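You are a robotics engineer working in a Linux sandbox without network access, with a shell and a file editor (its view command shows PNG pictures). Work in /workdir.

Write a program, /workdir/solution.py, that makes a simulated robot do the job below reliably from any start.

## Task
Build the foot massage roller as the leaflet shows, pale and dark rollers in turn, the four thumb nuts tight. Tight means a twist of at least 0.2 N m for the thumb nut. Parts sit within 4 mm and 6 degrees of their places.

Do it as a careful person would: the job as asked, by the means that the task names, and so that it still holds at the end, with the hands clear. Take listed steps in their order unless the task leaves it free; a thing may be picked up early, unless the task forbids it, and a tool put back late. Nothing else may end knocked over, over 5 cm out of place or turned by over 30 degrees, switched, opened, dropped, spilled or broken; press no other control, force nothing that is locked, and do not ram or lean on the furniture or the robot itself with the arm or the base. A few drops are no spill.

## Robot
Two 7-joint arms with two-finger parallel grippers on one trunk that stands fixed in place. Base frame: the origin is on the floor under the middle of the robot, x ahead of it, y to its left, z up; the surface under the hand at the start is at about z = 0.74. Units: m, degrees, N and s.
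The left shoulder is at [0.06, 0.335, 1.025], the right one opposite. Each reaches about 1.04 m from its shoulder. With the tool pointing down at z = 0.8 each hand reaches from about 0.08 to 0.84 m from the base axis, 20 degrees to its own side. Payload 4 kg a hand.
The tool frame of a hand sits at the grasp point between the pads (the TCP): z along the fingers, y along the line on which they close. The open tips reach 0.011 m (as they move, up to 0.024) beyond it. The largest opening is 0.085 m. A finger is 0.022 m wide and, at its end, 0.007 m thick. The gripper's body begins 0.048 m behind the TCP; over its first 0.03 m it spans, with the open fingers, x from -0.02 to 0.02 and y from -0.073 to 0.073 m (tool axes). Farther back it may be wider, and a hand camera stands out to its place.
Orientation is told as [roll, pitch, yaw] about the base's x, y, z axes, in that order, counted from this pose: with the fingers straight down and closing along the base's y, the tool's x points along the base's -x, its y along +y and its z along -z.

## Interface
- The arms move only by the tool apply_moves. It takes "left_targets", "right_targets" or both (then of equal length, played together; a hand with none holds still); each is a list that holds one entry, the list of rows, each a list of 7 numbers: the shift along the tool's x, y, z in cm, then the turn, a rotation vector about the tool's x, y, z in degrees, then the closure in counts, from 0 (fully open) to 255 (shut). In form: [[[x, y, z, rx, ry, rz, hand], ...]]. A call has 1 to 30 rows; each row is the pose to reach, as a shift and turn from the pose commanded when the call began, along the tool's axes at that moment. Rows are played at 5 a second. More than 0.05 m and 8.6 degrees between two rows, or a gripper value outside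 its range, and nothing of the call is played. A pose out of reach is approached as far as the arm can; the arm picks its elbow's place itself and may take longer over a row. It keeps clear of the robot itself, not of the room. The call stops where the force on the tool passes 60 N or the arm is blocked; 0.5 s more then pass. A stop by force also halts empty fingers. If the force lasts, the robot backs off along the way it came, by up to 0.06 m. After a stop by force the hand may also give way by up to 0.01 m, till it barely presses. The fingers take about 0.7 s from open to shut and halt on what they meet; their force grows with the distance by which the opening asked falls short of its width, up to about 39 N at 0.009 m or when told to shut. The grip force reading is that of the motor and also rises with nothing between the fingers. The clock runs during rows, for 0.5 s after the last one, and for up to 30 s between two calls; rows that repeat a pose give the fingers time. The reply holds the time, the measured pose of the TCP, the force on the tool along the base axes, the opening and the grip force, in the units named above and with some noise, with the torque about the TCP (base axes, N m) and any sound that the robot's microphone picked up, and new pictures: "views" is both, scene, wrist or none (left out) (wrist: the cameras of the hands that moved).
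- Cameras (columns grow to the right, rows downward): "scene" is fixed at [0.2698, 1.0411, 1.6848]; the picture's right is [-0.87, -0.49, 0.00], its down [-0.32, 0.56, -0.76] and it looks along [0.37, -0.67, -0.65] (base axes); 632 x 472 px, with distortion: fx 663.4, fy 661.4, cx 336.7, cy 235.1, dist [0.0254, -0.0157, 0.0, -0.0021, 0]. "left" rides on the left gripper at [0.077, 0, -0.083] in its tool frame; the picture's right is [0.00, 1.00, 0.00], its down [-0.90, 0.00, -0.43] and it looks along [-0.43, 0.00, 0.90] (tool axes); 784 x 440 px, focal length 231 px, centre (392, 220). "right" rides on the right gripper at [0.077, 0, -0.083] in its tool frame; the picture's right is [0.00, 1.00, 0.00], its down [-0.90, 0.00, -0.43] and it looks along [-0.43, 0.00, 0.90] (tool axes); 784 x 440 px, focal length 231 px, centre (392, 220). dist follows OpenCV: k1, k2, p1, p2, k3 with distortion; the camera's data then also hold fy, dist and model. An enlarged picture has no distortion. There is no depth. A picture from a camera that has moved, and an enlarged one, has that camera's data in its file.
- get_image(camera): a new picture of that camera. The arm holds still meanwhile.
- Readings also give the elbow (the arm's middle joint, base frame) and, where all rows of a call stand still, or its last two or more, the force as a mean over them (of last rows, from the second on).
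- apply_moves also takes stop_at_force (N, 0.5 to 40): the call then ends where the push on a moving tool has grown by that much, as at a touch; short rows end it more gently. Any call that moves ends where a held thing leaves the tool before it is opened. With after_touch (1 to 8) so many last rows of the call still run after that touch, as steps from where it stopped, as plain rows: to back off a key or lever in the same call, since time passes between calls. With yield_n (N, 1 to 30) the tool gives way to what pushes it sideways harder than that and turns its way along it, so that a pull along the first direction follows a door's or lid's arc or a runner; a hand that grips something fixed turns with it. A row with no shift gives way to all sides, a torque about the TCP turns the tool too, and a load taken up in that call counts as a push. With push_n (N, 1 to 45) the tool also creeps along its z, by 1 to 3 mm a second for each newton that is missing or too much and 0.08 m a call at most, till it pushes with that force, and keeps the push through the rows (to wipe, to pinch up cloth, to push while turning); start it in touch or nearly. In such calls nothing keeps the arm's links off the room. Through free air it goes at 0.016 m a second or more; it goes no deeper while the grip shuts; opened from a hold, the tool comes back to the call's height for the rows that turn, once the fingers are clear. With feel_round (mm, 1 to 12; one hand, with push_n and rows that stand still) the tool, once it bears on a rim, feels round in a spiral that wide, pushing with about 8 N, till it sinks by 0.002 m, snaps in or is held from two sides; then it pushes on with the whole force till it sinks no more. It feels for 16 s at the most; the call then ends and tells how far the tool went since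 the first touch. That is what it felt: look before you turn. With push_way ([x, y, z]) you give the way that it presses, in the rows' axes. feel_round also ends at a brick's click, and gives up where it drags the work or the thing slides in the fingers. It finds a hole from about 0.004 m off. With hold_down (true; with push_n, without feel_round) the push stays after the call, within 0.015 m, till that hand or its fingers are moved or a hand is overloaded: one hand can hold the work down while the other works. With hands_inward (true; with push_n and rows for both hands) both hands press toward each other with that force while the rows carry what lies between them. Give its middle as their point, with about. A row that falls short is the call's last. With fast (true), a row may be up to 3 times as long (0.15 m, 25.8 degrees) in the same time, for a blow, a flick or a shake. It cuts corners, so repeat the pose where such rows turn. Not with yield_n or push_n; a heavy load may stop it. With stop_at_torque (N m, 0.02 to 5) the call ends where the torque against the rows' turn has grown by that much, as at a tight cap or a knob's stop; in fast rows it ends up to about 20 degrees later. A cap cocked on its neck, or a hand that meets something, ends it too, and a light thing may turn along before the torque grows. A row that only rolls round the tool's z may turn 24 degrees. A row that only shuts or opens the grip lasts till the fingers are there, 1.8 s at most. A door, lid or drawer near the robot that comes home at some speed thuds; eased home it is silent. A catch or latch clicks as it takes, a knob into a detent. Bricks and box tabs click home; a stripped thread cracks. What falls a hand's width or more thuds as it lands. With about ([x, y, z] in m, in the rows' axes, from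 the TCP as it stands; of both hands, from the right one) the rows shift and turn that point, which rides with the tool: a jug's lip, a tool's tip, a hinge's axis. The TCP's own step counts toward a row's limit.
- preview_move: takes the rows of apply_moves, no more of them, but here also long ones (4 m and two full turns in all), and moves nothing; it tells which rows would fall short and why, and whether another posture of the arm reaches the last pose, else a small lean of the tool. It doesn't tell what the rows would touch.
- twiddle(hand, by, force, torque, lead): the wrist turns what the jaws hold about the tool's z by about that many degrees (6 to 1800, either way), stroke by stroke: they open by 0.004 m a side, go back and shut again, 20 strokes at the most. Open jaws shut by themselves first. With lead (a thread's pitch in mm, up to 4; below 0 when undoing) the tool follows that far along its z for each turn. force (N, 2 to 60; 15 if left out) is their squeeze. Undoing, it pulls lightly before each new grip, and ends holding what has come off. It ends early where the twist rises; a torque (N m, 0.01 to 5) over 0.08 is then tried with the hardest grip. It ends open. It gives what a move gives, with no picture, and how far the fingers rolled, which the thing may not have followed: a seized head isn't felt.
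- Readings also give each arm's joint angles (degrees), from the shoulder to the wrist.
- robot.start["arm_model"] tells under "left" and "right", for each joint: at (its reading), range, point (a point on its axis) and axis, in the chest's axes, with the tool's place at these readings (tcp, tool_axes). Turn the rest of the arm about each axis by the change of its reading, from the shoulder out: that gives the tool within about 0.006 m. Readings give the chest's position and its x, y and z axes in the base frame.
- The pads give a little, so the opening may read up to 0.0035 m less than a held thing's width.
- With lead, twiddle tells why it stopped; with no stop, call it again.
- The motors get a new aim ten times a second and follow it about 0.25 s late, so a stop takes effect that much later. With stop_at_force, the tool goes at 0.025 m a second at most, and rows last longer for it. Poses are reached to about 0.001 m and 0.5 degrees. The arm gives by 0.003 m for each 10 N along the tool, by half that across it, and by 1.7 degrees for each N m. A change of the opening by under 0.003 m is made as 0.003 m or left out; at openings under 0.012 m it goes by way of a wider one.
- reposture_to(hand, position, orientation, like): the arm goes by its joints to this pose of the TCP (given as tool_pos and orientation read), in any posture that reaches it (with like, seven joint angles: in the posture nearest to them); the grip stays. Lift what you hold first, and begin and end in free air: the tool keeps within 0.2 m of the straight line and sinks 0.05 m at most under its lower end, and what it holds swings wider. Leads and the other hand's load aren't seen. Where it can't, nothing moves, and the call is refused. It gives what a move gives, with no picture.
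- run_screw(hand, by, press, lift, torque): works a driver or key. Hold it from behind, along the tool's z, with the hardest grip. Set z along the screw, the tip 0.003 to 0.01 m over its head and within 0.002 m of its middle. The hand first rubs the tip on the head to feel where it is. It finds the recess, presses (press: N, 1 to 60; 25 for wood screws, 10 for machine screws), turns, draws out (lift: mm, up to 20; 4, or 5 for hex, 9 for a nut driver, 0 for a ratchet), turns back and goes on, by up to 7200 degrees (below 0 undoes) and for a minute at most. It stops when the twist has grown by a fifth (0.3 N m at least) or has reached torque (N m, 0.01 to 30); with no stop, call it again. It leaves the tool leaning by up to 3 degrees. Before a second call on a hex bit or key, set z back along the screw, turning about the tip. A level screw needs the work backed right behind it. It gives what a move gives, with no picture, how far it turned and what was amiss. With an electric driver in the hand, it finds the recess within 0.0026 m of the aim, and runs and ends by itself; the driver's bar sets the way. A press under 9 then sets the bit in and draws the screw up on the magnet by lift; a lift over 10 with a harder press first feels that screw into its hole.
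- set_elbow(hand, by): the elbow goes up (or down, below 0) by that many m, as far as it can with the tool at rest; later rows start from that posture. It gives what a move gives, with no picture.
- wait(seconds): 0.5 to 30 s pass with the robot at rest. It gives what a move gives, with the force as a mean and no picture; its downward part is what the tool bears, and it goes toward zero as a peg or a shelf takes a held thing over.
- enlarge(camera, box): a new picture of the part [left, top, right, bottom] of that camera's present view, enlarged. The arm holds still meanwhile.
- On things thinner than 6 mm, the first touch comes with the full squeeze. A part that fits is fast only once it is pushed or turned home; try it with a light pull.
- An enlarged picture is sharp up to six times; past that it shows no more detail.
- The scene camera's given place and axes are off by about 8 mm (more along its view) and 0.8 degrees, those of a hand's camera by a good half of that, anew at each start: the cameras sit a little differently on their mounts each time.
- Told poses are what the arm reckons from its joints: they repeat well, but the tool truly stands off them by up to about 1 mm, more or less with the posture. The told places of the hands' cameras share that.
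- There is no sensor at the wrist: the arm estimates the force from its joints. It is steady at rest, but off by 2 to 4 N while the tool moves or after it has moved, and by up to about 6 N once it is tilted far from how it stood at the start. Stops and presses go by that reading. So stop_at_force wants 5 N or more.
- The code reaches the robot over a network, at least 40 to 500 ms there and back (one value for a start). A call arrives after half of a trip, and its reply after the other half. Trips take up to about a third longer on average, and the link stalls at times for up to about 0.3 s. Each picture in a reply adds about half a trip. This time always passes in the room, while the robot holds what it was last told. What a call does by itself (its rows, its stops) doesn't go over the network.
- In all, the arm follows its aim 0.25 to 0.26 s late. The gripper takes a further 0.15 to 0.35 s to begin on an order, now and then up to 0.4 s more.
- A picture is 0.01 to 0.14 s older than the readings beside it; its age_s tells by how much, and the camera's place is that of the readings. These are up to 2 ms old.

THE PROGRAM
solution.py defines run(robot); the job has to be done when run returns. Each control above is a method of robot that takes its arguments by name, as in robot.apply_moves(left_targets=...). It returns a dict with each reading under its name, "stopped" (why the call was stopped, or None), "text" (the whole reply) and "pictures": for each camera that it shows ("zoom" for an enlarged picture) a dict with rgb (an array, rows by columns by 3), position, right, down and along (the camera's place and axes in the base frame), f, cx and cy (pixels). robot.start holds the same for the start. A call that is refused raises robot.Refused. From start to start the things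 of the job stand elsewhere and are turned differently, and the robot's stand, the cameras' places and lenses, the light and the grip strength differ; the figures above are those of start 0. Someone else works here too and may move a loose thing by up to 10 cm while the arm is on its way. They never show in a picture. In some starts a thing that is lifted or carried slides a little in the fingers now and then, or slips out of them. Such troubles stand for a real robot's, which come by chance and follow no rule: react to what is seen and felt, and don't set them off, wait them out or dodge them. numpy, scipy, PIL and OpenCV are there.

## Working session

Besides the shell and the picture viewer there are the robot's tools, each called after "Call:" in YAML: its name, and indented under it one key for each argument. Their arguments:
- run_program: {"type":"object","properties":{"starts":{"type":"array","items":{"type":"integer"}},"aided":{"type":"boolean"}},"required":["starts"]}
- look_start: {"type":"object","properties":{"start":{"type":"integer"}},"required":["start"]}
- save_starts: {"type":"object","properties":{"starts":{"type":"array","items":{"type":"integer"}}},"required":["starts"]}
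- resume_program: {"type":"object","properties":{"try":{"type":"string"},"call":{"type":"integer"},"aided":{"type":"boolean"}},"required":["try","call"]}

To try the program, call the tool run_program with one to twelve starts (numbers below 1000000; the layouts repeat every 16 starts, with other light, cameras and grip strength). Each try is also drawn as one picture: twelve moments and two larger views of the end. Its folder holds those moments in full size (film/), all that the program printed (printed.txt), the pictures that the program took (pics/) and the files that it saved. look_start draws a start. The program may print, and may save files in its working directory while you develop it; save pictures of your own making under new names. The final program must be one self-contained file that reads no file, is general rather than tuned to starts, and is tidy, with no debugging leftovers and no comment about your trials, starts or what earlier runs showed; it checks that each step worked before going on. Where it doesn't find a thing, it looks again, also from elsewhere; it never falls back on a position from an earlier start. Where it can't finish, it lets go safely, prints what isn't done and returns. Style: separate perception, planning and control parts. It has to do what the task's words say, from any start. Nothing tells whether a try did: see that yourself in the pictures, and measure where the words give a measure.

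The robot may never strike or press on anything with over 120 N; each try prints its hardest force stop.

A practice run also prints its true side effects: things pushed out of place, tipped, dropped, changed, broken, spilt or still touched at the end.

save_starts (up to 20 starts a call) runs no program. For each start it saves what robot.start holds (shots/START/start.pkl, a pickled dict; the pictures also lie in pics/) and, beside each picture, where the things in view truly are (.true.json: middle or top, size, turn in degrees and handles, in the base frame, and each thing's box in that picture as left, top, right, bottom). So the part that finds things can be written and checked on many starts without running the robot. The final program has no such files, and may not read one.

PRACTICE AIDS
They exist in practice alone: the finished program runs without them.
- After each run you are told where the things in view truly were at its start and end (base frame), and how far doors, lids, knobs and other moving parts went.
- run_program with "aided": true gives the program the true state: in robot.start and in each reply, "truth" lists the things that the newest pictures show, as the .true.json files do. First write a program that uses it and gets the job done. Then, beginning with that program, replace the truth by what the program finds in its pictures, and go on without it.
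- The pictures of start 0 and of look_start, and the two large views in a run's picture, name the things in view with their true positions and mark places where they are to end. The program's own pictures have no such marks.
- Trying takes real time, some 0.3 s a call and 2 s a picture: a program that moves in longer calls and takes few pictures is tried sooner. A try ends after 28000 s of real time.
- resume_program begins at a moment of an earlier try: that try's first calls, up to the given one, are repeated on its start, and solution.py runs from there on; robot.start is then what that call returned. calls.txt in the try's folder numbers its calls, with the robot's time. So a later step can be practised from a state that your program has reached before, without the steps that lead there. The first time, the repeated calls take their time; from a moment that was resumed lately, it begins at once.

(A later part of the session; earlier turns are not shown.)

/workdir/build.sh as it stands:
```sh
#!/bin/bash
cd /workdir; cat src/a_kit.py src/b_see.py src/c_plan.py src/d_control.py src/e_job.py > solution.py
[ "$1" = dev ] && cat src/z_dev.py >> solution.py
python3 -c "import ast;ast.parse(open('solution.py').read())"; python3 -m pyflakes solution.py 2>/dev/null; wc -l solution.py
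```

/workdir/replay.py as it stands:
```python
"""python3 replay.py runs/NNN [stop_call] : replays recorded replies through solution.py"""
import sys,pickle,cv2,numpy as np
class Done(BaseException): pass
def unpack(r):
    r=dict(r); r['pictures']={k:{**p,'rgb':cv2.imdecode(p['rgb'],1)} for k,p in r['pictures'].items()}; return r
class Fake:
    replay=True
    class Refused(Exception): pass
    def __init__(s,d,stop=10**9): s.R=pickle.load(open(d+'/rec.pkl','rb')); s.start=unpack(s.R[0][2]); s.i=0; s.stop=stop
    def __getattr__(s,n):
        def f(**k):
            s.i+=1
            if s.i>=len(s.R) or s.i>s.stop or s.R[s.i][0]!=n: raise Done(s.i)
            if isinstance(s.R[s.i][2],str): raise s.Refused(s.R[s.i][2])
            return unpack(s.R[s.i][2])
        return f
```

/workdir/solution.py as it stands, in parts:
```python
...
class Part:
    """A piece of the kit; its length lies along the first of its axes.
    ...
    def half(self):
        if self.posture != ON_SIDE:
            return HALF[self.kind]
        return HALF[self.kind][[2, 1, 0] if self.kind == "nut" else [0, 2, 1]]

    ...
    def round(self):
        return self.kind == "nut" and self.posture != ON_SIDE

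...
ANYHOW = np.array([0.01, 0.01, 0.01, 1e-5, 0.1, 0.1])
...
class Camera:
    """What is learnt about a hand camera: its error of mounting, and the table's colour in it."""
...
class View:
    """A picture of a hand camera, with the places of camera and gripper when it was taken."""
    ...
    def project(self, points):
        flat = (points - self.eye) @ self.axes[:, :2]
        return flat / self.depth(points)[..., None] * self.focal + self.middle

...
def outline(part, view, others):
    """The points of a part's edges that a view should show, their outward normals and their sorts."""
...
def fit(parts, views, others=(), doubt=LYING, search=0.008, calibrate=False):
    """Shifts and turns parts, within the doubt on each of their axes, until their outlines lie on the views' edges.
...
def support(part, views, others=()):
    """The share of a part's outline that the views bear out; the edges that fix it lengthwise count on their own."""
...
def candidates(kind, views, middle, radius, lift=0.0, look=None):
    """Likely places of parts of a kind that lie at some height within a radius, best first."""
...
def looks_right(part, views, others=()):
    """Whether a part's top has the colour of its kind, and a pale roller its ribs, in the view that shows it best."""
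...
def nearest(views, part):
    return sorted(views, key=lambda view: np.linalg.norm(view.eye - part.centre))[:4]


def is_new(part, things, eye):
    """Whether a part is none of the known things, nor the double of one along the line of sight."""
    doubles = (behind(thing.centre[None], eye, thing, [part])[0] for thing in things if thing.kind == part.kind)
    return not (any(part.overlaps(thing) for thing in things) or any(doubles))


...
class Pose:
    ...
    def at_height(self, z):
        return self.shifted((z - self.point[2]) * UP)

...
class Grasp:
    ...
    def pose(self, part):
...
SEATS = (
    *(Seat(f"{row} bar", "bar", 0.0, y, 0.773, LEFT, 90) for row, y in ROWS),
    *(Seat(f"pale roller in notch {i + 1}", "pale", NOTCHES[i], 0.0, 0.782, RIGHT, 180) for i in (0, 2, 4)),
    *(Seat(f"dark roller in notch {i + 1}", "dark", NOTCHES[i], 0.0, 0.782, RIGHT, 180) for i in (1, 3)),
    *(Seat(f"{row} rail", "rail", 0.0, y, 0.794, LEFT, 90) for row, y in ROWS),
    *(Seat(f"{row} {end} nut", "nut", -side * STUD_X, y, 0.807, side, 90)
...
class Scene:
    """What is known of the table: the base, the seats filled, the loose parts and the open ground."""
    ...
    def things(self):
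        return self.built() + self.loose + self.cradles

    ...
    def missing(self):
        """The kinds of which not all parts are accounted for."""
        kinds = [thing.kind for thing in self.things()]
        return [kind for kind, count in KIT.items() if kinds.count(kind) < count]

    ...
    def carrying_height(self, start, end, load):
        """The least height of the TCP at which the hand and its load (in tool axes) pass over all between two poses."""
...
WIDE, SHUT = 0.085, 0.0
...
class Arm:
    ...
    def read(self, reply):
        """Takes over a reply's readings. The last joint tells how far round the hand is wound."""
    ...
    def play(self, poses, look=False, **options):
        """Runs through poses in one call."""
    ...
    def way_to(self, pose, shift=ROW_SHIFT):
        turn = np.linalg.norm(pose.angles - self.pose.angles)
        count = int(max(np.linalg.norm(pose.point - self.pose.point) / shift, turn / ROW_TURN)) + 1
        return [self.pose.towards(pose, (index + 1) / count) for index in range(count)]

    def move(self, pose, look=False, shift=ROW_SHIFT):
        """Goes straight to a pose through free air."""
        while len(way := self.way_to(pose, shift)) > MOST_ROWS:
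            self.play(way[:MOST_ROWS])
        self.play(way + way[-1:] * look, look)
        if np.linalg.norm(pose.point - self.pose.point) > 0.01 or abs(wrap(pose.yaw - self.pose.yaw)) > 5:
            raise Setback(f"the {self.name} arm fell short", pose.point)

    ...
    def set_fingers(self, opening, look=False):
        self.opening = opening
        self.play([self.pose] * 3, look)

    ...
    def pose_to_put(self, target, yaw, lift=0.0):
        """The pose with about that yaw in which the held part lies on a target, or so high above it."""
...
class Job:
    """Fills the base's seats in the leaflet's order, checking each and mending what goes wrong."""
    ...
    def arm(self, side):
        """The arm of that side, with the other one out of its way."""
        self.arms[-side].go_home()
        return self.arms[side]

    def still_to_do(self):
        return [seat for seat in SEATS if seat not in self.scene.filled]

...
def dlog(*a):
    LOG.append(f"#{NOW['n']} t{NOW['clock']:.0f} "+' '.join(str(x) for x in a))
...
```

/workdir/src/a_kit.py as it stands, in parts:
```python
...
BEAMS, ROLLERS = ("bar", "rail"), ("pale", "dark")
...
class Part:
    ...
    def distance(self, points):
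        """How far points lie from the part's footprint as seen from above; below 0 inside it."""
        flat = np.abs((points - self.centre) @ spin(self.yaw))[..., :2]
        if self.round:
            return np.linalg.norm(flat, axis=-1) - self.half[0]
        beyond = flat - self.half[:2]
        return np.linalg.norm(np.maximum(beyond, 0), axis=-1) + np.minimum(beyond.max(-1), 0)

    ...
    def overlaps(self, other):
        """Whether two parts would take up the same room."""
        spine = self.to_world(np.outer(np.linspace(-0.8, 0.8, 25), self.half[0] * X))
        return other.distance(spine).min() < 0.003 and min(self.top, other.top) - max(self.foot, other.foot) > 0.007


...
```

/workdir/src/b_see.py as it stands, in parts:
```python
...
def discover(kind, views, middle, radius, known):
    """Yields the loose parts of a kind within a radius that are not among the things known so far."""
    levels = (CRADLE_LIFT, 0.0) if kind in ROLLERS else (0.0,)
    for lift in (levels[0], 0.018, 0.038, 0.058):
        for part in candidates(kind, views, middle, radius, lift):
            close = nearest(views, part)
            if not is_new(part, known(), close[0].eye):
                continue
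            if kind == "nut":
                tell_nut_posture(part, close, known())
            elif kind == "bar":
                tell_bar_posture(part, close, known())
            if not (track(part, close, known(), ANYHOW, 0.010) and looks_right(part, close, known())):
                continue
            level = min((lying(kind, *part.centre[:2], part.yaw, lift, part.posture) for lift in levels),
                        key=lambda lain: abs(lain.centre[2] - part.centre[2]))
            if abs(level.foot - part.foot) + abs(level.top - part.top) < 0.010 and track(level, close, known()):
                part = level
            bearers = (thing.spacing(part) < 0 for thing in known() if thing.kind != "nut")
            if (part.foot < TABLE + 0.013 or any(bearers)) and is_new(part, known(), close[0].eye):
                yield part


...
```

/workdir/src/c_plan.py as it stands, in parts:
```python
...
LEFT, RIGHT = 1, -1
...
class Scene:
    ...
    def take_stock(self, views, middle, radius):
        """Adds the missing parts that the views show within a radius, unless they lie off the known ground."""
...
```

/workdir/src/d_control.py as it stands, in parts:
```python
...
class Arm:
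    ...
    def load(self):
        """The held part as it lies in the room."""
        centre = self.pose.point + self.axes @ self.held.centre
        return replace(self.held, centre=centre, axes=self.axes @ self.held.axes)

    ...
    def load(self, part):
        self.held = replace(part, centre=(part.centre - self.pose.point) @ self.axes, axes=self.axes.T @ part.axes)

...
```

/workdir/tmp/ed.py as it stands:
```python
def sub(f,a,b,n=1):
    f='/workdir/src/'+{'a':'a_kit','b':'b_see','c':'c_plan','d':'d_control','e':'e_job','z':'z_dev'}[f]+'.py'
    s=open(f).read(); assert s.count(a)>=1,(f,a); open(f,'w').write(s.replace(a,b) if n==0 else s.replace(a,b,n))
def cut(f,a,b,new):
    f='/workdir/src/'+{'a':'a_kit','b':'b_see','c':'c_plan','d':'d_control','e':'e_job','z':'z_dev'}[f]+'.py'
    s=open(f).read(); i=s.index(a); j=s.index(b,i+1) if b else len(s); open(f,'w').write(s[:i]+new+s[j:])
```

```bash
cd /workdir && cat tmp/crop.py; ls runs/042_start203/pics | awk -F_ '$1>=0' | sed -n 1,3p; python3 - <<'E'
import pickle,cv2,numpy as np
R=pickle.load(open('runs/042_start203/rec.pkl','rb'))
ims=[]
for i in range(218,226):
    r=R[i][2]; print(i,R[i][0],r['right_tool_pos'],r['right_finger_gap'],list(r['pictures']),(r.get('stopped') or '')[:50])
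    for k,p in r['pictures'].items():
        if i>219: ims.append(cv2.imdecode(p['rgb'],1)[...,::-1]); T=[t for t in r['truth'] if 'ribbed' in t['name']]
print([(t['centre'],t['yaw'],t['tilt']) for t in T])
cv2.imwrite('tmp/o.png',np.vstack([np.hstack([i[60:380,150:650] for i in ims[:2]]),np.hstack([i[60:380,150:650] for i in ims[2:4]])]))
E
```

```text
"""crop.py run side x0 y0 x1 y1 k calls..."""
import sys; sys.path.insert(0,'/workdir')
from replay import *
R=[r for r in pickle.load(open('/workdir/'+sys.argv[1]+'/rec.pkl','rb')) if not isinstance(r[2],str)]; side=sys.argv[2]; x0,y0,x1,y1=map(int,sys.argv[3:7]); k=float(sys.argv[7])
ims=[cv2.resize(unpack(R[int(n)][2])['pictures'][side]['rgb'][y0:y1,x0:x1],None,fx=k,fy=k,interpolation=cv2.INTER_CUBIC)[...,::-1] for n in sys.argv[8:]]
per=max(1,1600//ims[0].shape[1])
if len(ims)>per:
    while len(ims)%per: ims.append(ims[0]*0)
cv2.imwrite('/workdir/tmp/a.png',np.vstack([np.hstack(ims[i:i+per]) for i in range(0,len(ims),per)]))
000_left.json
000_left.png
000_right.json
218 apply_moves [0.6868, -0.196, 0.8637] 0.0284 [] 
219 apply_moves [0.6475, 0.0349, 0.8644] 0.0 ['right'] stopped in row 7 (right hand): the held thing left
220 apply_moves [0.6476, 0.0353, 0.8648] 0.01 [] 
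221 apply_moves [0.4791, -0.4508, 0.9984] 0.01 [] 
222 apply_moves [0.4794, -0.4508, 0.998] 0.01 ['left'] 
223 apply_moves [0.4794, -0.4507, 0.9981] 0.01 ['left'] 
224 apply_moves [0.4794, -0.4508, 0.9981] 0.01 ['left'] 
225 apply_moves [0.4794, -0.4507, 0.998] 0.01 ['left'] 
[([0.649, 0.16, 0.782], -91.0, 0), ([0.661, -0.029, 0.787], 140.0, 95), ([0.665, -0.243, 0.762], -120.0, 0)]
```

View /workdir/tmp/o.png

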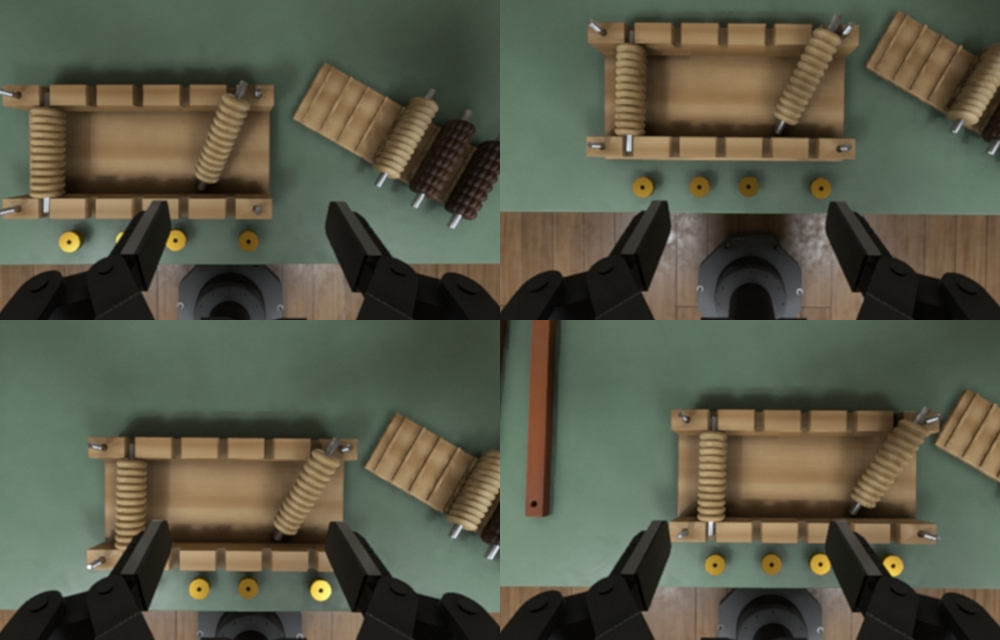

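```bash
cd /workdir && cat > tmp/grab.py <<'E'
"""grab.py run... : replays a run with its own program and stores each take_stock call (scene, views, truth) in tmp/stock/"""
import sys,io,contextlib,os,copy; sys.path.insert(0,'/workdir')
from replay import *
os.makedirs('/workdir/tmp/stock',exist_ok=True)
for run in sys.argv[1:]:
    G={'__name__':'sol'}; exec(open(f'/workdir/runs/{run}/solution.py').read(),G)
    f0=G['Scene'].take_stock; v0=G['View'].__init__; truths={}
    def init(s,camera,picture,eye,gripper):
        v0(s,camera,picture,eye,gripper); s.raw=(dict(picture,rgb=cv2.imencode('.png',picture['rgb'])[1]),eye,gripper); s.truth=G['NOW']['truth']
    G['View'].__init__=init
    def g(s,views,middle,radius):
        if s.room is not None and s.missing():
            P=lambda p:copy.deepcopy(dict(vars(p)))
            pickle.dump(dict(base=P(s.base),filled=[x.name for x in s.filled],loose=[P(p) for p in s.loose],cradles=[P(p) for p in s.cradles],room=s.room,middle=middle,radius=radius,
                views=[(copy.deepcopy(vars(v.camera)),*v.raw) for v in views],truth=[t for v in views for t in v.truth]),open(f'/workdir/tmp/stock/{run}_{G["NOW"]["n"]}.pkl','wb'))
        f0(s,views,middle,radius)
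    G['Scene'].take_stock=g
    with contextlib.redirect_stdout(io.StringIO()): G['run'](Fake('/workdir/runs/'+run))
E
cat > tmp/st.py <<'E'
import sys,pickle,cv2,glob,numpy as np
exec(''.join(open(f'/workdir/src/{f}.py').read() for f in ('a_kit','b_see','c_plan')))
np.set_printoptions(precision=1,suppress=True,linewidth=170)
NAME={'roller base':'base','notched bar':'bar','top rail':'rail','ribbed roller':'pale','studded roller':'dark','thumb nut':'nut'}
def load(f):
    d=pickle.load(open(f,'rb')); s=Scene(); s.base=Part(**d['base']); s.filled=[x for x in SEATS if x.name in d['filled']]
    s.loose=[Part(**p) for p in d['loose']]; s.cradles=[Part(**p) for p in d['cradles']]; s.room=d['room']; V=[]
    for cam,pic,eye,gr in d['views']:
        c=Camera(); vars(c).update(cam); V.append(View(c,dict(pic,rgb=cv2.imdecode(pic['rgb'],1)),eye,gr))
    T={}
    for t in d['truth']:
        k=NAME.get(t['name'])
        if k in s.missing() and not any(p.kind==k and np.linalg.norm(p.centre-t['centre'])<0.008 for p in s.things()): T[k,tuple(np.round(np.array(t['centre'])/0.01))]=t
    return s,V,d['middle'],d['radius'],[(k[0],t) for k,t in T.items()]
def show(parts,views,others=(),out='/workdir/tmp/a.png',k=3,half=(90,60)):
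    ims=[]
    for v in views:
        im=cv2.resize(np.clip(v.rgb,0,255).astype(np.uint8),None,fx=k,fy=k,interpolation=cv2.INTER_CUBIC)
        for p in parts:
            P,_,_=outline(p,v,others)
            for u in (v.project(P)+0.5)*k-0.5: cv2.circle(im,tuple(np.rint(u).astype(int).tolist()),1,(255,0,0),-1)
        u=np.clip(v.project(parts[0].centre),half,np.array([784,440])-half).astype(int)*k
        ims.append(im[u[1]-half[1]*k:u[1]+half[1]*k,u[0]-half[0]*k:u[0]+half[0]*k,::-1])
    cv2.imwrite(out,np.hstack(ims))
E
python3 tmp/grab.py 042_start203; ls tmp/stock; cd tmp; cat > t50.py <<'E'
from st import *
for f in sorted(glob.glob('stock/042_start203*')):
    s,V,m,r,T=load(f)
    if 'pale' not in s.missing(): continue
    t=[t for k,t in T if k=='pale'][0]; print(f,t['centre'])
    for lift in (0.008,0.018,0.038,0.058):
        for i,p in enumerate(candidates('pale',V,m,r,lift)):
            if np.linalg.norm((p.centre-t['centre'])[:2])<0.03:
                c=nearest(V,p); q=replace(p); o=s.things(); fit([q],c,o,ANYHOW,0.010)
                print('  ',lift,i,p.centre*1000,round(p.yaw),'new',is_new(p,o,c[0].eye),'->',q.centre*1000,f'{q.yaw:.0f} tilt {q.tilt:.0f} sup {support(q,c,o):.2f}',looks_right(q,c,o),is_new(q,o,c[0].eye))
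E
python3 t50.py
```

```text
042_start203_225.pkl
042_start203_234.pkl
042_start203_244.pkl
042_start203_254.pkl
042_start203_284.pkl
042_start203_294.pkl
042_start203_395.pkl
042_start203_49.pkl
stock/042_start203_225.pkl [0.661, -0.029, 0.787]
   0.018 1 [661. -27. 772.] -24 new False -> [660.4 -29.  788.2] -25 tilt 19 sup 0.66 True True
   0.038 1 [685.  -39.3 792. ] -24 new False -> [686.8 -41.8 791.2] -27 tilt 0 sup 0.32 True False
stock/042_start203_234.pkl [0.661, -0.029, 0.787]
   0.008 1 [661.  -30.9 762. ] -24 new False -> [659.8 -31.2 773.2] -26 tilt 0 sup 0.49 True True
   0.018 2 [682.8 -38.  772. ] -30 new False -> [678.5 -39.4 764.2] -34 tilt 9 sup 0.39 True False
stock/042_start203_244.pkl [0.661, -0.029, 0.787]
   0.038 0 [660.8 -27.5 792. ] -24 new False -> [660.9 -28.7 788.9] -24 tilt 17 sup 0.64 True True
stock/042_start203_254.pkl [0.661, -0.029, 0.787]
stock/042_start203_284.pkl [0.661, -0.029, 0.787]
   0.008 0 [661.  -30.9 762. ] -24 new False -> [659.8 -31.1 773.8] -27 tilt 0 sup 0.50 True True
   0.018 2 [683.5 -39.3 772. ] -24 new False -> [678.6 -42.4 763. ] -30 tilt 17 sup 0.44 True False
stock/042_start203_294.pkl [0.661, -0.029, 0.787]
   0.038 1 [656.7 -25.7 792. ] -24 new True -> [660.1 -28.6 790.7] -24 tilt 12 sup 0.51 True True
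```

```bash
cd /workdir/tmp && cat > fix2.py <<'E'
from ed import *
sub('a','''        return other.distance(spine).min() < 0.003 and min(self.top, other.top) - max(self.foot, other.foot) > 0.007
''','''        shared = np.minimum(spine[:, 2] + self.half[2], other.top) - np.maximum(spine[:, 2] - self.half[2], other.foot)
        return ((other.distance(spine) < 0.003) & (shared > 0.007)).any()
''')
sub('b','''            if not is_new(part, known(), close[0].eye):
                continue
''','''            if not is_new(part, [thing for thing in known() if kind not in ROLLERS or thing.kind in ROLLERS], close[0].eye):
                continue
''')
E
python3 fix2.py && cat > t51.py <<'E'
from st import *
import time
for f in sorted(glob.glob('stock/'+sys.argv[1]+'*')):
    s,V,m,r,T=load(f); n=len(s.loose); t0=time.time(); miss=s.missing(); s.take_stock(V,m,r); out=[]
    for p in s.loose[n:]:
        c=[t for k,t in T if k==p.kind]; t=min(c,key=lambda t:np.linalg.norm(t['centre']-p.centre)) if c else None
        out.append(f"{p.kind}{p.centre*1000} yaw {p.yaw:.0f} tilt {p.tilt:.0f} sup {support(p,nearest(V,p),s.things()):.2f} err{(p.centre-t['centre'])*1000 if t else '???'}")
    print(f[6:-4],miss,f'{time.time()-t0:.0f}s',*out,'| LEFT' if s.missing() else '',[(k,t['centre']) for k,t in T if k in s.missing()] or '')
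E
python3 t51.py 042
```

```text
042_start203_225 ['pale'] 2s pale[660.4 -29.  788.2] yaw -25 tilt 19 sup 0.66 err[-0.6 -0.   1.2]  
042_start203_234 ['pale'] 4s pale[659.8 -31.2 773.2] yaw -26 tilt 0 sup 0.49 err[ -1.2  -2.2 -13.8]  
042_start203_244 ['pale'] 10s pale[660.9 -28.7 788.9] yaw -24 tilt 17 sup 0.64 err[-0.1  0.3  1.9]  
042_start203_254 ['pale'] 13s | LEFT [('pale', [0.661, -0.029, 0.787])]
042_start203_284 ['pale'] 3s pale[659.8 -31.1 773.8] yaw -27 tilt 0 sup 0.50 err[ -1.2  -2.1 -13.2]  
042_start203_294 ['pale'] 10s pale[660.1 -28.6 790.7] yaw -24 tilt 12 sup 0.51 err[-0.9  0.4  3.7]  
042_start203_395 ['rail'] 1s rail[743.4 379.1 746. ] yaw -2 tilt 0 sup 0.82 err[-0.6  0.1  0. ]  
042_start203_49 ['nut'] 1s nut[572.5 -61.1 747. ] yaw 0 tilt 0 sup 0.97 err[-0.5  0.9 -0. ]  
```

```bash
cd /workdir && cat > tmp/force_drop.py <<'E'

_carry=Job.carry; _dropped=set(); _rng=[]
def carry(self,arm,target,yaw,foot):
    seat=self.still_to_do()[0]
    if sys._getframe(1).f_code.co_name.startswith('set_') and foot>0.8 and seat.name not in _dropped and seat.kind in DROP:
        _dropped.add(seat.name)
        if not _rng: _rng.append(np.random.default_rng(int(abs(self.arms[LEFT].camera.error[0])*1e6)))
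        end=arm.pose_to_put(target,yaw,foot-target.foot); height=max(end.point[2],self.scene.carrying_height(arm.pose,end,arm.held))
        arm.move(arm.pose.at_height(max(height,arm.pose.point[2])),shift=0.02)
        way=arm.way_to(end.at_height(height)); back=_rng[0].uniform(*DROP[seat.kind]); k=int(np.clip(len(way)-back/0.04,1,len(way)))
        arm.play(way[:k]); held=arm.held; arm.held=None; arm.opening=arm.gap+0.012
        arm.play(way[k:]+way[-1:]*2); arm.set_fingers(SHUT); dlog('DROPPED',seat.name,k,len(way)); arm.held=held; arm.play([arm.pose])
        return
    _carry(self,arm,target,yaw,foot)
Job.carry=carry
E
./build.sh dev && cat tmp/force_drop.py >> solution.py && cat >> solution.py <<'E'
DROP={'pale':(0,0.24),'dark':(0,0.24),'rail':(0,0.3)}
Job.still_to_do=lambda self:[s for s in SEATS[:9] if s not in self.scene.filled]
E
```

```text
1753 solution.py
```

Call:
run_program:
  starts: [202,204,207,208,209,211]
  aided: true

```text
start 202: the program ran to its end; ended at 703 s after 339 calls; force stops 0; side effects: none; picture: runs/043_start202/film.png
truly, at the start (base frame, m): roller base middle [0.738, 0.033, 0.775], turned -82.0 degrees; notched bar middle [0.74, 0.247, 0.755], turned -11.0 degrees; top rail middle [0.722, 0.389, 0.746], turned 0.0 degrees; notched bar middle [0.719, 0.324, 0.755], turned 4.0 degrees; top rail middle [0.75, 0.459, 0.746], turned -13.0 degrees; ribbed roller middle [0.781, -0.17, 0.762], turned -93.0 degrees; studded roller middle [0.773, -0.32, 0.762], turned -93.0 degrees; ribbed roller middle [0.778, -0.22, 0.762], turned -93.0 degrees; studded roller middle [0.77, -0.37, 0.762], turned -93.0 degrees; ribbed roller middle [0.775, -0.27, 0.762], turned -93.0 degrees; thumb nut middle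 [0.575, 0.161, 0.747], turned 169.0 degrees; thumb nut middle [0.597, 0.063, 0.747], turned -175.0 degrees; thumb nut middle [0.6, 0.01, 0.747], turned -179.0 degrees; thumb nut middle [0.549, 0.044, 0.747], turned -175.0 degrees; roller rest middle [0.775, -0.27, 0.746], turned -93.0 degrees
truly, at the end (base frame, m): roller base middle [0.66, 0.029, 0.775], turned -90.0 degrees; notched bar middle [0.72, 0.03, 0.773], turned -90.0 degrees; top rail middle [0.722, 0.389, 0.746], turned 0.0 degrees; notched bar middle [0.599, 0.028, 0.773], turned -90.0 degrees; top rail middle [0.75, 0.459, 0.746], turned -13.0 degrees; ribbed roller middle [0.66, 0.129, 0.782], turned 91.0 degrees; studded roller middle [0.686, -0.032, 0.791], turned -95.0 degrees; ribbed roller middle [0.659, 0.029, 0.782], turned -89.0 degrees; studded roller middle [0.77, -0.37, 0.762], turned -93.0 degrees; ribbed roller middle [0.66, -0.071, 0.782], turned -90.0 degrees; thumb nut middle [0.55, 0.159, 0.747], turned -162.0 degrees; thumb nut middle [0.55, 0.098, 0.747], turned -144.0 degrees; thumb nut middle [0.555, -0.007, 0.747], turned 151.0 degrees; thumb nut middle [0.549, 0.044, 0.747], turned -175.0 degrees; roller rest middle [0.775, -0.27, 0.746], turned -93.0 degrees
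pale roller in notch 1: the pale part slipped out
pale roller in notch 3: the pale part slipped out
pale roller in notch 3: the pale part is not where it was
pale roller in notch 5: the pale part slipped out
dark roller in notch 2: the dark part slipped out
dark roller in notch 2: the fingers did not shut on the dark part
dark roller in notch 2: the dark part is not where it was
dark roller in notch 2: the fingers did not shut on the dark part
dark roller in notch 2: the dark part is not where it was
dark roller in notch 2: the fingers did not shut on the dark part
dark roller in notch 2: the fingers did not shut on the dark part
Not done: dark roller in notch 2, dark roller in notch 4, far rail, near rail.
clock 703 calls 339 cpu 49

start 204: the program ran to its end; ended at 976 s after 405 calls; force stops 0; side effects: none; picture: runs/043_start204/film.png
truly, at the start (base frame, m): roller base middle [0.758, 0.054, 0.775], turned -85.0 degrees; notched bar middle [0.778, 0.274, 0.755], turned -1.0 degrees; top rail middle [0.836, 0.384, 0.746], turned -3.0 degrees; notched bar middle [0.686, 0.324, 0.755], turned -1.0 degrees; top rail middle [0.715, 0.483, 0.746], turned -14.0 degrees; ribbed roller middle [0.717, -0.216, 0.762], turned -115.0 degrees; studded roller middle [0.653, -0.352, 0.762], turned -115.0 degrees; ribbed roller middle [0.696, -0.262, 0.762], turned -115.0 degrees; studded roller middle [0.632, -0.397, 0.762], turned -115.0 degrees; ribbed roller middle [0.674, -0.307, 0.762], turned -115.0 degrees; thumb nut middle [0.592, 0.13, 0.747], turned -162.0 degrees; thumb nut middle [0.569, 0.043, 0.747], turned -175.0 degrees; thumb nut middle [0.632, 0.018, 0.747], turned 174.0 degrees; thumb nut middle [0.572, -0.032, 0.747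], turned 155.0 degrees; roller rest middle [0.674, -0.307, 0.746], turned -115.0 degrees
truly, at the end (base frame, m): roller base middle [0.659, 0.03, 0.775], turned -90.0 degrees; notched bar middle [0.719, 0.03, 0.773], turned -90.0 degrees; top rail middle [0.709, 0.027, 0.807], turned -90.0 degrees; notched bar middle [0.599, 0.031, 0.773], turned -90.0 degrees; ribbed roller middle [0.659, 0.13, 0.782], turned -90.0 degrees; studded roller middle [0.659, 0.081, 0.782], turned -90.0 degrees; ribbed roller middle [0.66, 0.03, 0.782], turned 90.0 degrees; studded roller middle [0.659, -0.02, 0.782], turned -90.0 degrees; ribbed roller middle [0.659, -0.07, 0.782], turned 90.0 degrees; thumb nut middle [0.551, 0.13, 0.747], turned -132.0 degrees; thumb nut middle [0.551, 0.039, 0.747], turned -144.0 degrees; thumb nut middle [0.55, -0.009, 0.747], turned 114.0 degrees; thumb nut middle [0.55, -0.09, 0.747], turned 123.0 degrees; roller rest middle [0.675, -0.307, 0.746], turned -115.0 degrees
far bar: the nut part is not where it was
pale roller in notch 1: the pale part slipped out
pale roller in notch 3: the pale part slipped out
pale roller in notch 5: the pale part slipped out
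dark roller in notch 2: the dark part slipped out
dark roller in notch 4: the dark part slipped out
far rail: the rail part slipped out
far rail: the rail part is not where it was
far rail: the rail part is not where it was
far rail: the rail part is not where it was
far rail: the rail part is not where it was
far rail: the rail part is not where it was
far rail: the rail part is not where it was
Not done: far rail, near rail.
clock 976 calls 405 cpu 69

start 207: the program ran to its end; ended at 910 s after 440 calls; force stops 0; side effects: none; picture: runs/043_start207/film.png
truly, at the start (base frame, m): roller base middle [0.798, 0.05, 0.775], turned -84.0 degrees; notched bar middle [0.753, 0.267, 0.755], turned 4.0 degrees; top rail middle [0.736, 0.384, 0.746], turned -2.0 degrees; notched bar middle [0.73, 0.336, 0.755], turned 0.0 degrees; top rail middle [0.683, 0.456, 0.746], turned -12.0 degrees; ribbed roller middle [0.603, -0.171, 0.762], turned -60.0 degrees; studded roller middle [0.679, -0.3, 0.762], turned -60.0 degrees; ribbed roller middle [0.628, -0.214, 0.762], turned -60.0 degrees; studded roller middle [0.704, -0.343, 0.762], turned -60.0 degrees; ribbed roller middle [0.654, -0.257, 0.762], turned -60.0 degrees; thumb nut middle [0.611, 0.198, 0.747], turned 147.0 degrees; thumb nut middle [0.671, 0.08, 0.747], turned 174.0 degrees; thumb nut middle [0.603, 0.004, 0.747], turned -164.0 degrees; thumb nut middle [0.646, -0.066, 0.747], turned 158.0 degrees; roller rest middle [0.654, -0.257, 0.746], turned -60.0 degrees
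truly, at the end (base frame, m): roller base middle [0.651, 0.05, 0.775], turned -90.0 degrees; notched bar middle [0.712, 0.05, 0.773], turned -90.0 degrees; top rail middle [0.736, 0.384, 0.746], turned -2.0 degrees; notched bar middle [0.59, 0.05, 0.773], turned -90.0 degrees; top rail middle [0.683, 0.456, 0.746], turned -12.0 degrees; ribbed roller middle [0.652, 0.151, 0.782], turned -90.0 degrees; studded roller middle [0.655, 0.017, 0.798], turned -83.0 degrees; ribbed roller middle [0.658, 0.05, 0.794], turned -87.0 degrees; studded roller middle [0.651, 0.101, 0.782], turned -90.0 degrees; ribbed roller middle [0.651, -0.05, 0.782], turned -90.0 degrees; thumb nut middle [0.571, 0.229, 0.747], turned 148.0 degrees; thumb nut middle [0.54, 0.079, 0.747], turned -157.0 degrees; thumb nut middle [0.54, 0.0, 0.747], turned 166.0 degrees; thumb nut middle [0.69, -0.139, 0.747], turned 158.0 degrees; roller rest middle [0.654, -0.257, 0.746], turned -60.0 degrees
pale roller in notch 1: the pale part slipped out
pale roller in notch 3: the pale part slipped out
pale roller in notch 3: the pale roller in notch 3 does not sit in its place
pale roller in notch 5: the pale part slipped out
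dark roller in notch 2: the dark part slipped out
dark roller in notch 4: the dark part cannot be taken where it lies
dark roller in notch 4: the dark part cannot be taken where it lies
dark roller in notch 4: the dark part cannot be taken where it lies
dark roller in notch 4: the dark part cannot be taken where it lies
dark roller in notch 4: the dark part cannot be taken where it lies
dark roller in notch 4: the dark part cannot be taken where it lies
dark roller in notch 4: the dark part cannot be taken where it lies
Not done: dark roller in notch 4, far rail, near rail.
clock 910 calls 440 cpu 71

start 208: the program ran to its end; ended at 507 s after 230 calls; force stops 0; side effects: none; picture: runs/043_start208/film.png
truly, at the start (base frame, m): roller base middle [0.767, 0.057, 0.775], turned -82.0 degrees; notched bar middle [0.675, 0.272, 0.755], turned -2.0 degrees; top rail middle [0.735, 0.387, 0.746], turned 1.0 degrees; notched bar middle [0.678, 0.333, 0.755], turned -1.0 degrees; top rail middle [0.72, 0.475, 0.746], turned -10.0 degrees; ribbed roller middle [0.714, -0.171, 0.762], turned -68.0 degrees; studded roller middle [0.771, -0.31, 0.762], turned -68.0 degrees; ribbed roller middle [0.733, -0.217, 0.762], turned -68.0 degrees; studded roller middle [0.789, -0.356, 0.762], turned -68.0 degrees; ribbed roller middle [0.752, -0.264, 0.762], turned -68.0 degrees; thumb nut middle [0.594, 0.151, 0.747], turned -168.0 degrees; thumb nut middle [0.632, 0.067, 0.747], turned 177.0 degrees; thumb nut middle [0.604, 0.01, 0.747], turned -162.0 degrees; thumb nut middle [0.545, 0.075, 0.747], turned -159.0 degrees
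truly, at the end (base frame, m): roller base middle [0.651, 0.06, 0.775], turned -90.0 degrees; notched bar middle [0.591, 0.059, 0.773], turned -90.0 degrees; top rail middle [0.735, 0.387, 0.746], turned 1.0 degrees; notched bar middle [0.711, 0.061, 0.773], turned -90.0 degrees; top rail middle [0.72, 0.475, 0.746], turned -10.0 degrees; ribbed roller middle [0.65, 0.142, 0.792], turned 99.0 degrees; studded roller middle [0.771, -0.31, 0.762], turned -68.0 degrees; ribbed roller middle [0.733, -0.218, 0.762], turned -68.0 degrees; studded roller middle [0.789, -0.357, 0.762], turned -68.0 degrees; ribbed roller middle [0.752, -0.264, 0.762], turned -68.0 degrees; thumb nut middle [0.539, 0.149, 0.747], turned -136.0 degrees; thumb nut middle [0.54, -0.051, 0.747], turned -153.0 degrees; thumb nut middle [0.541, 0.011, 0.747], turned 168.0 degrees; thumb nut middle [0.545, 0.075, 0.747], turned -159.0 degrees; roller rest middle [0.752, -0.264, 0.746], turned -68.0 degrees
far bar: the bar part is not where it was
pale roller in notch 1: the pale part slipped out
pale roller in notch 1: the pale part is not where it was
pale roller in notch 1: the pale part is not where it was
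pale roller in notch 1: the pale part is not where it was
pale roller in notch 1: the pale part is not where it was
pale roller in notch 1: the pale part is not where it was
pale roller in notch 1: the pale part is not where it was
Not done: pale roller in notch 1, pale roller in notch 3, pale roller in notch 5, dark roller in notch 2, dark roller in notch 4, far rail, near rail.
clock 507 calls 230 cpu 36

start 209: the program ran to its end; ended at 690 s after 327 calls; force stops 0; side effects: none; picture: runs/043_start209/film.png
truly, at the start (base frame, m): roller base middle [0.77, 0.065, 0.775], turned -100.0 degrees; notched bar middle [0.73, 0.262, 0.755], turned 1.0 degrees; top rail middle [0.767, 0.387, 0.746], turned 0.0 degrees; notched bar middle [0.773, 0.32, 0.755], turned 3.0 degrees; top rail middle [0.693, 0.471, 0.746], turned 2.0 degrees; ribbed roller middle [0.633, -0.151, 0.762], turned -65.0 degrees; studded roller middle [0.695, -0.287, 0.762], turned -65.0 degrees; ribbed roller middle [0.653, -0.196, 0.762], turned -65.0 degrees; studded roller middle [0.716, -0.332, 0.762], turned -65.0 degrees; ribbed roller middle [0.674, -0.242, 0.762], turned -65.0 degrees; thumb nut middle [0.605, 0.198, 0.747], turned 163.0 degrees; thumb nut middle [0.611, 0.126, 0.747], turned -179.0 degrees; thumb nut middle [0.591, 0.064, 0.747], turned 148.0 degrees; thumb nut middle [0.586, -0.04, 0.747], turned 176.0 degrees; roller rest middle [0.674, -0.242, 0.746], turned -65.0 degrees
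truly, at the end (base frame, m): roller base middle [0.65, 0.061, 0.775], turned -90.0 degrees; notched bar middle [0.711, 0.062, 0.773], turned -90.0 degrees; top rail middle [0.767, 0.387, 0.746], turned 0.0 degrees; notched bar middle [0.59, 0.062, 0.773], turned -90.0 degrees; top rail middle [0.693, 0.471, 0.746], turned 2.0 degrees; ribbed roller middle [0.649, 0.162, 0.782], turned -90.0 degrees; studded roller middle [0.695, -0.287, 0.762], turned -65.0 degrees; ribbed roller middle [0.651, 0.062, 0.782], turned -90.0 degrees; studded roller middle [0.716, -0.332, 0.762], turned -65.0 degrees; ribbed roller middle [0.664, -0.098, 0.755], turned 90.0 degrees; thumb nut middle [0.54, 0.199, 0.747], turned 180.0 degrees; thumb nut middle [0.551, 0.249, 0.747], turned -134.0 degrees; thumb nut middle [0.54, 0.089, 0.747], turned 178.0 degrees; thumb nut middle [0.541, 0.03, 0.747], turned 142.0 degrees; roller rest middle [0.674, -0.242, 0.746], turned -65.0 degrees
far bar: the nut part is not where it was
far bar: the bar part slipped out
pale roller in notch 1: the pale part slipped out
pale roller in notch 3: the pale part slipped out
pale roller in notch 5: the pale part slipped out
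pale roller in notch 5: the pale part cannot be taken where it lies
pale roller in notch 5: the pale part cannot be taken where it lies
pale roller in notch 5: the pale part cannot be taken where it lies
pale roller in notch 5: the pale part cannot be taken where it lies
pale roller in notch 5: the pale part cannot be taken where it lies
pale roller in notch 5: the pale part cannot be taken where it lies
Not done: pale roller in notch 5, dark roller in notch 2, dark roller in notch 4, far rail, near rail.
clock 690 calls 327 cpu 56

start 211: the program ran to its end; ended at 1076 s after 383 calls; force stops 0; side effects: none; picture: runs/043_start211/film.png
truly, at the start (base frame, m): roller base middle [0.759, 0.071, 0.775], turned -97.0 degrees; notched bar middle [0.704, 0.268, 0.755], turned 4.0 degrees; top rail middle [0.738, 0.372, 0.746], turned 2.0 degrees; notched bar middle [0.73, 0.315, 0.755], turned 0.0 degrees; top rail middle [0.678, 0.437, 0.746], turned 8.0 degrees; ribbed roller middle [0.694, -0.156, 0.762], turned -88.0 degrees; studded roller middle [0.699, -0.305, 0.762], turned -88.0 degrees; ribbed roller middle [0.696, -0.205, 0.762], turned -88.0 degrees; studded roller middle [0.7, -0.355, 0.762], turned -88.0 degrees; ribbed roller middle [0.697, -0.255, 0.762], turned -88.0 degrees; thumb nut middle [0.565, 0.129, 0.747], turned 149.0 degrees; thumb nut middle [0.617, 0.139, 0.747], turned -159.0 degrees; thumb nut middle [0.604, 0.03, 0.747], turned 157.0 degrees; thumb nut middle [0.61, -0.029, 0.747], turned -168.0 degrees; roller rest middle [0.697, -0.255, 0.746], turned -88.0 degrees
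truly, at the end (base frame, m): roller base middle [0.651, 0.058, 0.775], turned -89.0 degrees; notched bar middle [0.712, 0.059, 0.773], turned -89.0 degrees; top rail middle [0.738, 0.372, 0.746], turned 2.0 degrees; notched bar middle [0.592, 0.058, 0.773], turned -89.0 degrees; top rail middle [0.678, 0.437, 0.746], turned 8.0 degrees; ribbed roller middle [0.658, 0.158, 0.794], turned -98.0 degrees; studded roller middle [0.699, -0.305, 0.762], turned -88.0 degrees; ribbed roller middle [0.652, 0.059, 0.782], turned -90.0 degrees; studded roller middle [0.7, -0.355, 0.762], turned -88.0 degrees; ribbed roller middle [0.674, -0.109, 0.755], turned -92.0 degrees; thumb nut middle [0.54, 0.129, 0.747], turned 180.0 degrees; thumb nut middle [0.541, 0.19, 0.747], turned -129.0 degrees; thumb nut middle [0.54, 0.03, 0.747], turned 128.0 degrees; thumb nut middle [0.541, -0.031, 0.747], turned 162.0 degrees; roller rest middle [0.697, -0.255, 0.746], turned -88.0 degrees
pale roller in notch 1: the pale part slipped out
pale roller in notch 1: the pale part does not go down into its seat
pale roller in notch 3: the pale part slipped out
pale roller in notch 3: the pale part cannot be taken where it lies
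pale roller in notch 3: the pale part cannot be taken where it lies
pale roller in notch 3: the pale part cannot be taken where it lies
pale roller in notch 5: the pale part cannot be taken where it lies
pale roller in notch 5: the pale part cannot be taken where it lies
pale roller in notch 5: the pale part cannot be taken where it lies
pale roller in notch 5: the pale part cannot be taken where it lies
pale roller in notch 5: the pale part cannot be taken where it lies
pale roller in notch 5: the pale part cannot be taken where it lies
pale roller in notch 5: the pale part cannot be taken where it lies
Not done: pale roller in notch 5, dark roller in notch 2, dark roller in notch 4, far rail, near rail.
clock 1076 calls 383 cpu 105
```

```bash
cd /workdir && cat > tmp/t52.py <<'E'
import glob,pickle,re,numpy as np
n=0
for f in sorted(glob.glob('/workdir/runs/0[1-4]*/log.txt')):
    if '/043' in f: continue
    L=open(f).read().split('\n'); n+=any('fill far bar' in l for l in L[:140]) and any('fill far right nut' in l for l in L)
    S=[(i,l) for i,l in enumerate(L) if 'recover' in l and ('slipped out' in l or 'left the tool' in l)]
    if not S: continue
    try: R=[r for r in pickle.load(open(f.replace('log.txt','rec.pkl'),'rb')) if not isinstance(r[2],str)]
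    except Exception: continue
    for i,l in S:
        k=int(l.split()[0][1:]); h='left' if 'left_targets' in R[k][1] else 'right'
        j=k
        while j>0 and not (R[j][2][h+'_gripper_force']<5 and j<k-1): j-=1
        p0=np.array(R[j+1][2][h+'_tool_pos']); p=np.array(R[k][2][h+'_tool_pos']); q=np.array(R[k-1][2][h+'_tool_pos'])
        print(f[14:26],l.split('recover the ')[1][:9],'calls since grip',k-j-1,'at',p.round(2),'flat way',round(np.linalg.norm((p-p0)[:2]),2),'dt',round(R[k][2]['clock']-R[j+1][2]['clock'],1))
print(n,'whole runs')
E
python3 tmp/t52.py
python3 - <<'E'
import pickle,cv2,numpy as np
ims=[]
for s in (202,204,207,208,209,211):
    R=[r for r in pickle.load(open(f'/workdir/runs/043_start{s}/rec.pkl','rb')) if not isinstance(r[2],str)]
    best=None
    for r in R[::-1]:
        for k,p in r[2]['pictures'].items():
            if p['position'][2]>1.0 and abs(p['position'][1]-0.04)<0.06 and 0.6<p['position'][0]<0.72 and best is None: best=p
    ims.append(cv2.resize(cv2.imdecode(best['rgb'],1)[130:330,212:572,::-1],None,fx=1.4,fy=1.4,interpolation=cv2.INTER_CUBIC))
cv2.imwrite('/workdir/tmp/o.png',np.vstack([np.hstack(ims[:3]),np.hstack(ims[3:])]))
E
```

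```text
015_start153 pale part calls since grip 1 at [ 0.74 -0.29  0.86] flat way 0.0 dt 1.8
015_start153 pale part calls since grip 1 at [ 0.74 -0.29  0.85] flat way 0.0 dt 1.5
017_start160 pale part calls since grip 1 at [ 0.71 -0.17  0.86] flat way 0.0 dt 1.8
017_start162 rail part calls since grip 1 at [0.8  0.38 0.86] flat way 0.0 dt 2.0
017_start162 rail part calls since grip 1 at [0.81 0.38 0.86] flat way 0.0 dt 2.0
017_start162 nut part  calls since grip 1 at [0.54 0.07 0.84] flat way 0.0 dt 1.7
017_start164 nut part  calls since grip 2 at [0.56 0.06 0.78] flat way 0.0 dt 1.6
017_start166 nut part  calls since grip 1 at [ 0.55 -0.    0.84] flat way 0.0 dt 1.4
017_start166 nut part  calls since grip 2 at [ 0.55 -0.01  0.86] flat way 0.0 dt 2.4
017_start167 bar part  calls since grip 1 at [0.71 0.32 0.84] flat way 0.0 dt 1.9
017_start167 nut part  calls since grip 1 at [0.55 0.06 0.86] flat way 0.0 dt 2.0
018_start167 nut part  calls since grip -1 at [ 0.48 -0.45  1.  ] flat way 0.0 dt -1.5
019_start167 nut part  calls since grip -1 at [ 0.48 -0.45  1.  ] flat way 0.0 dt -1.5
020_start162 nut part  calls since grip -1 at [ 0.48 -0.45  1.  ] flat way 0.0 dt -1.4
021_start162 nut part  calls since grip -1 at [ 0.48 -0.45  1.  ] flat way 0.0 dt -1.4
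022_start162 nut part  calls since grip -1 at [ 0.48 -0.45  1.  ] flat way 0.0 dt -1.4
023_start168 dark part calls since grip 1 at [ 0.78 -0.38  0.86] flat way 0.0 dt 2.0
023_start174 nut part  calls since grip 2 at [0.55 0.03 0.78] flat way 0.05 dt 3.4
023_start174 nut part  calls since grip 2 at [0.56 0.04 0.78] flat way 0.01 dt 3.5
023_start174 rail part calls since grip 2 at [0.73 0.32 0.86] flat way 0.07 dt 3.8
023_start175 bar part  calls since grip 1 at [0.73 0.33 0.86] flat way 0.0 dt 2.0
023_start175 bar part  calls since grip 1 at [0.73 0.33 0.85] flat way 0.0 dt 1.7
023_start175 dark part calls since grip 1 at [ 0.67 -0.3   0.85] flat way 0.0 dt 1.7
023_start175 dark part calls since grip 1 at [ 0.7  -0.35  0.86] flat way 0.0 dt 1.8
023_start177 dark part calls since grip 2 at [ 0.71 -0.33  0.86] flat way 0.01 dt 2.6
025_start178 bar part  calls since grip 2 at [0.67 0.23 0.86] flat way 0.1 dt 3.2
025_start183 rail part calls since grip 1 at [0.76 0.39 0.84] flat way 0.0 dt 1.5
025_start186 pale part calls since grip 1 at [ 0.77 -0.27  0.85] flat way 0.0 dt 1.6
025_start187 bar part  calls since grip 1 at [0.74 0.27 0.86] flat way 0.0 dt 2.1
025_start187 rail part calls since grip 1 at [0.9  0.42 0.85] flat way 0.0 dt 2.2
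026_start178 bar part  calls since grip -1 at [ 0.48 -0.45  1.  ] flat way 0.0 dt -1.4
026_start178 bar part  calls since grip 1 at [0.69 0.28 0.84] flat way 0.0 dt 1.6
030_start190 rail part calls since grip 2 at [0.72 0.27 0.86] flat way 0.2 dt 4.1
030_start192 nut part  calls since grip 2 at [ 0.54 -0.05  0.78] flat way 0.15 dt 3.1
030_start193 rail part calls since grip 1 at [0.79 0.39 0.86] flat way 0.0 dt 2.2
030_start194 nut part  calls since grip 2 at [ 0.54 -0.14  0.79] flat way 0.09 dt 2.7
030_start198 rail part calls since grip 2 at [0.78 0.31 0.86] flat way 0.12 dt 3.2
036_start178 bar part  calls since grip -1 at [ 0.48 -0.45  1.  ] flat way 0.0 dt -1.4
037_start178 bar part  calls since grip -1 at [ 0.48 -0.45  1.  ] flat way 0.0 dt -1.4
038_start167 nut part  calls since grip -1 at [ 0.48 -0.45  1.  ] flat way 0.0 dt -1.5
039_start203 bar part  calls since grip 1 at [0.74 0.27 0.86] flat way 0.0 dt 1.9
039_start205 nut part  calls since grip 1 at [0.61 0.08 0.78] flat way 0.0 dt 1.2
039_start206 nut part  calls since grip 2 at [0.55 0.22 0.78] flat way 0.07 dt 2.9
039_start209 rail part calls since grip 1 at [0.79 0.39 0.86] flat way 0.0 dt 1.8
039_start211 pale part calls since grip 1 at [ 0.69 -0.15  0.86] flat way 0.0 dt 2.3
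039_start212 nut part  calls since grip 1 at [0.55 0.06 0.79] flat way 0.0 dt 1.1
039_start213 bar part  calls since grip 1 at [0.75 0.26 0.85] flat way 0.0 dt 1.7
039_start213 nut part  calls since grip 5 at [0.62 0.25 0.86] flat way 0.05 dt 5.7
039_start213 nut part  calls since grip 1 at [0.62 0.24 0.86] flat way 0.0 dt 1.7
042_start203 pale part calls since grip 2 at [0.65 0.03 0.86] flat way 0.24 dt 3.9
042_start203 rail part calls since grip 1 at [0.76 0.38 0.84] flat way 0.0 dt 1.5
042_start212 nut part  calls since grip 1 at [0.55 0.06 0.78] flat way 0.0 dt 1.2
53 whole runs
```

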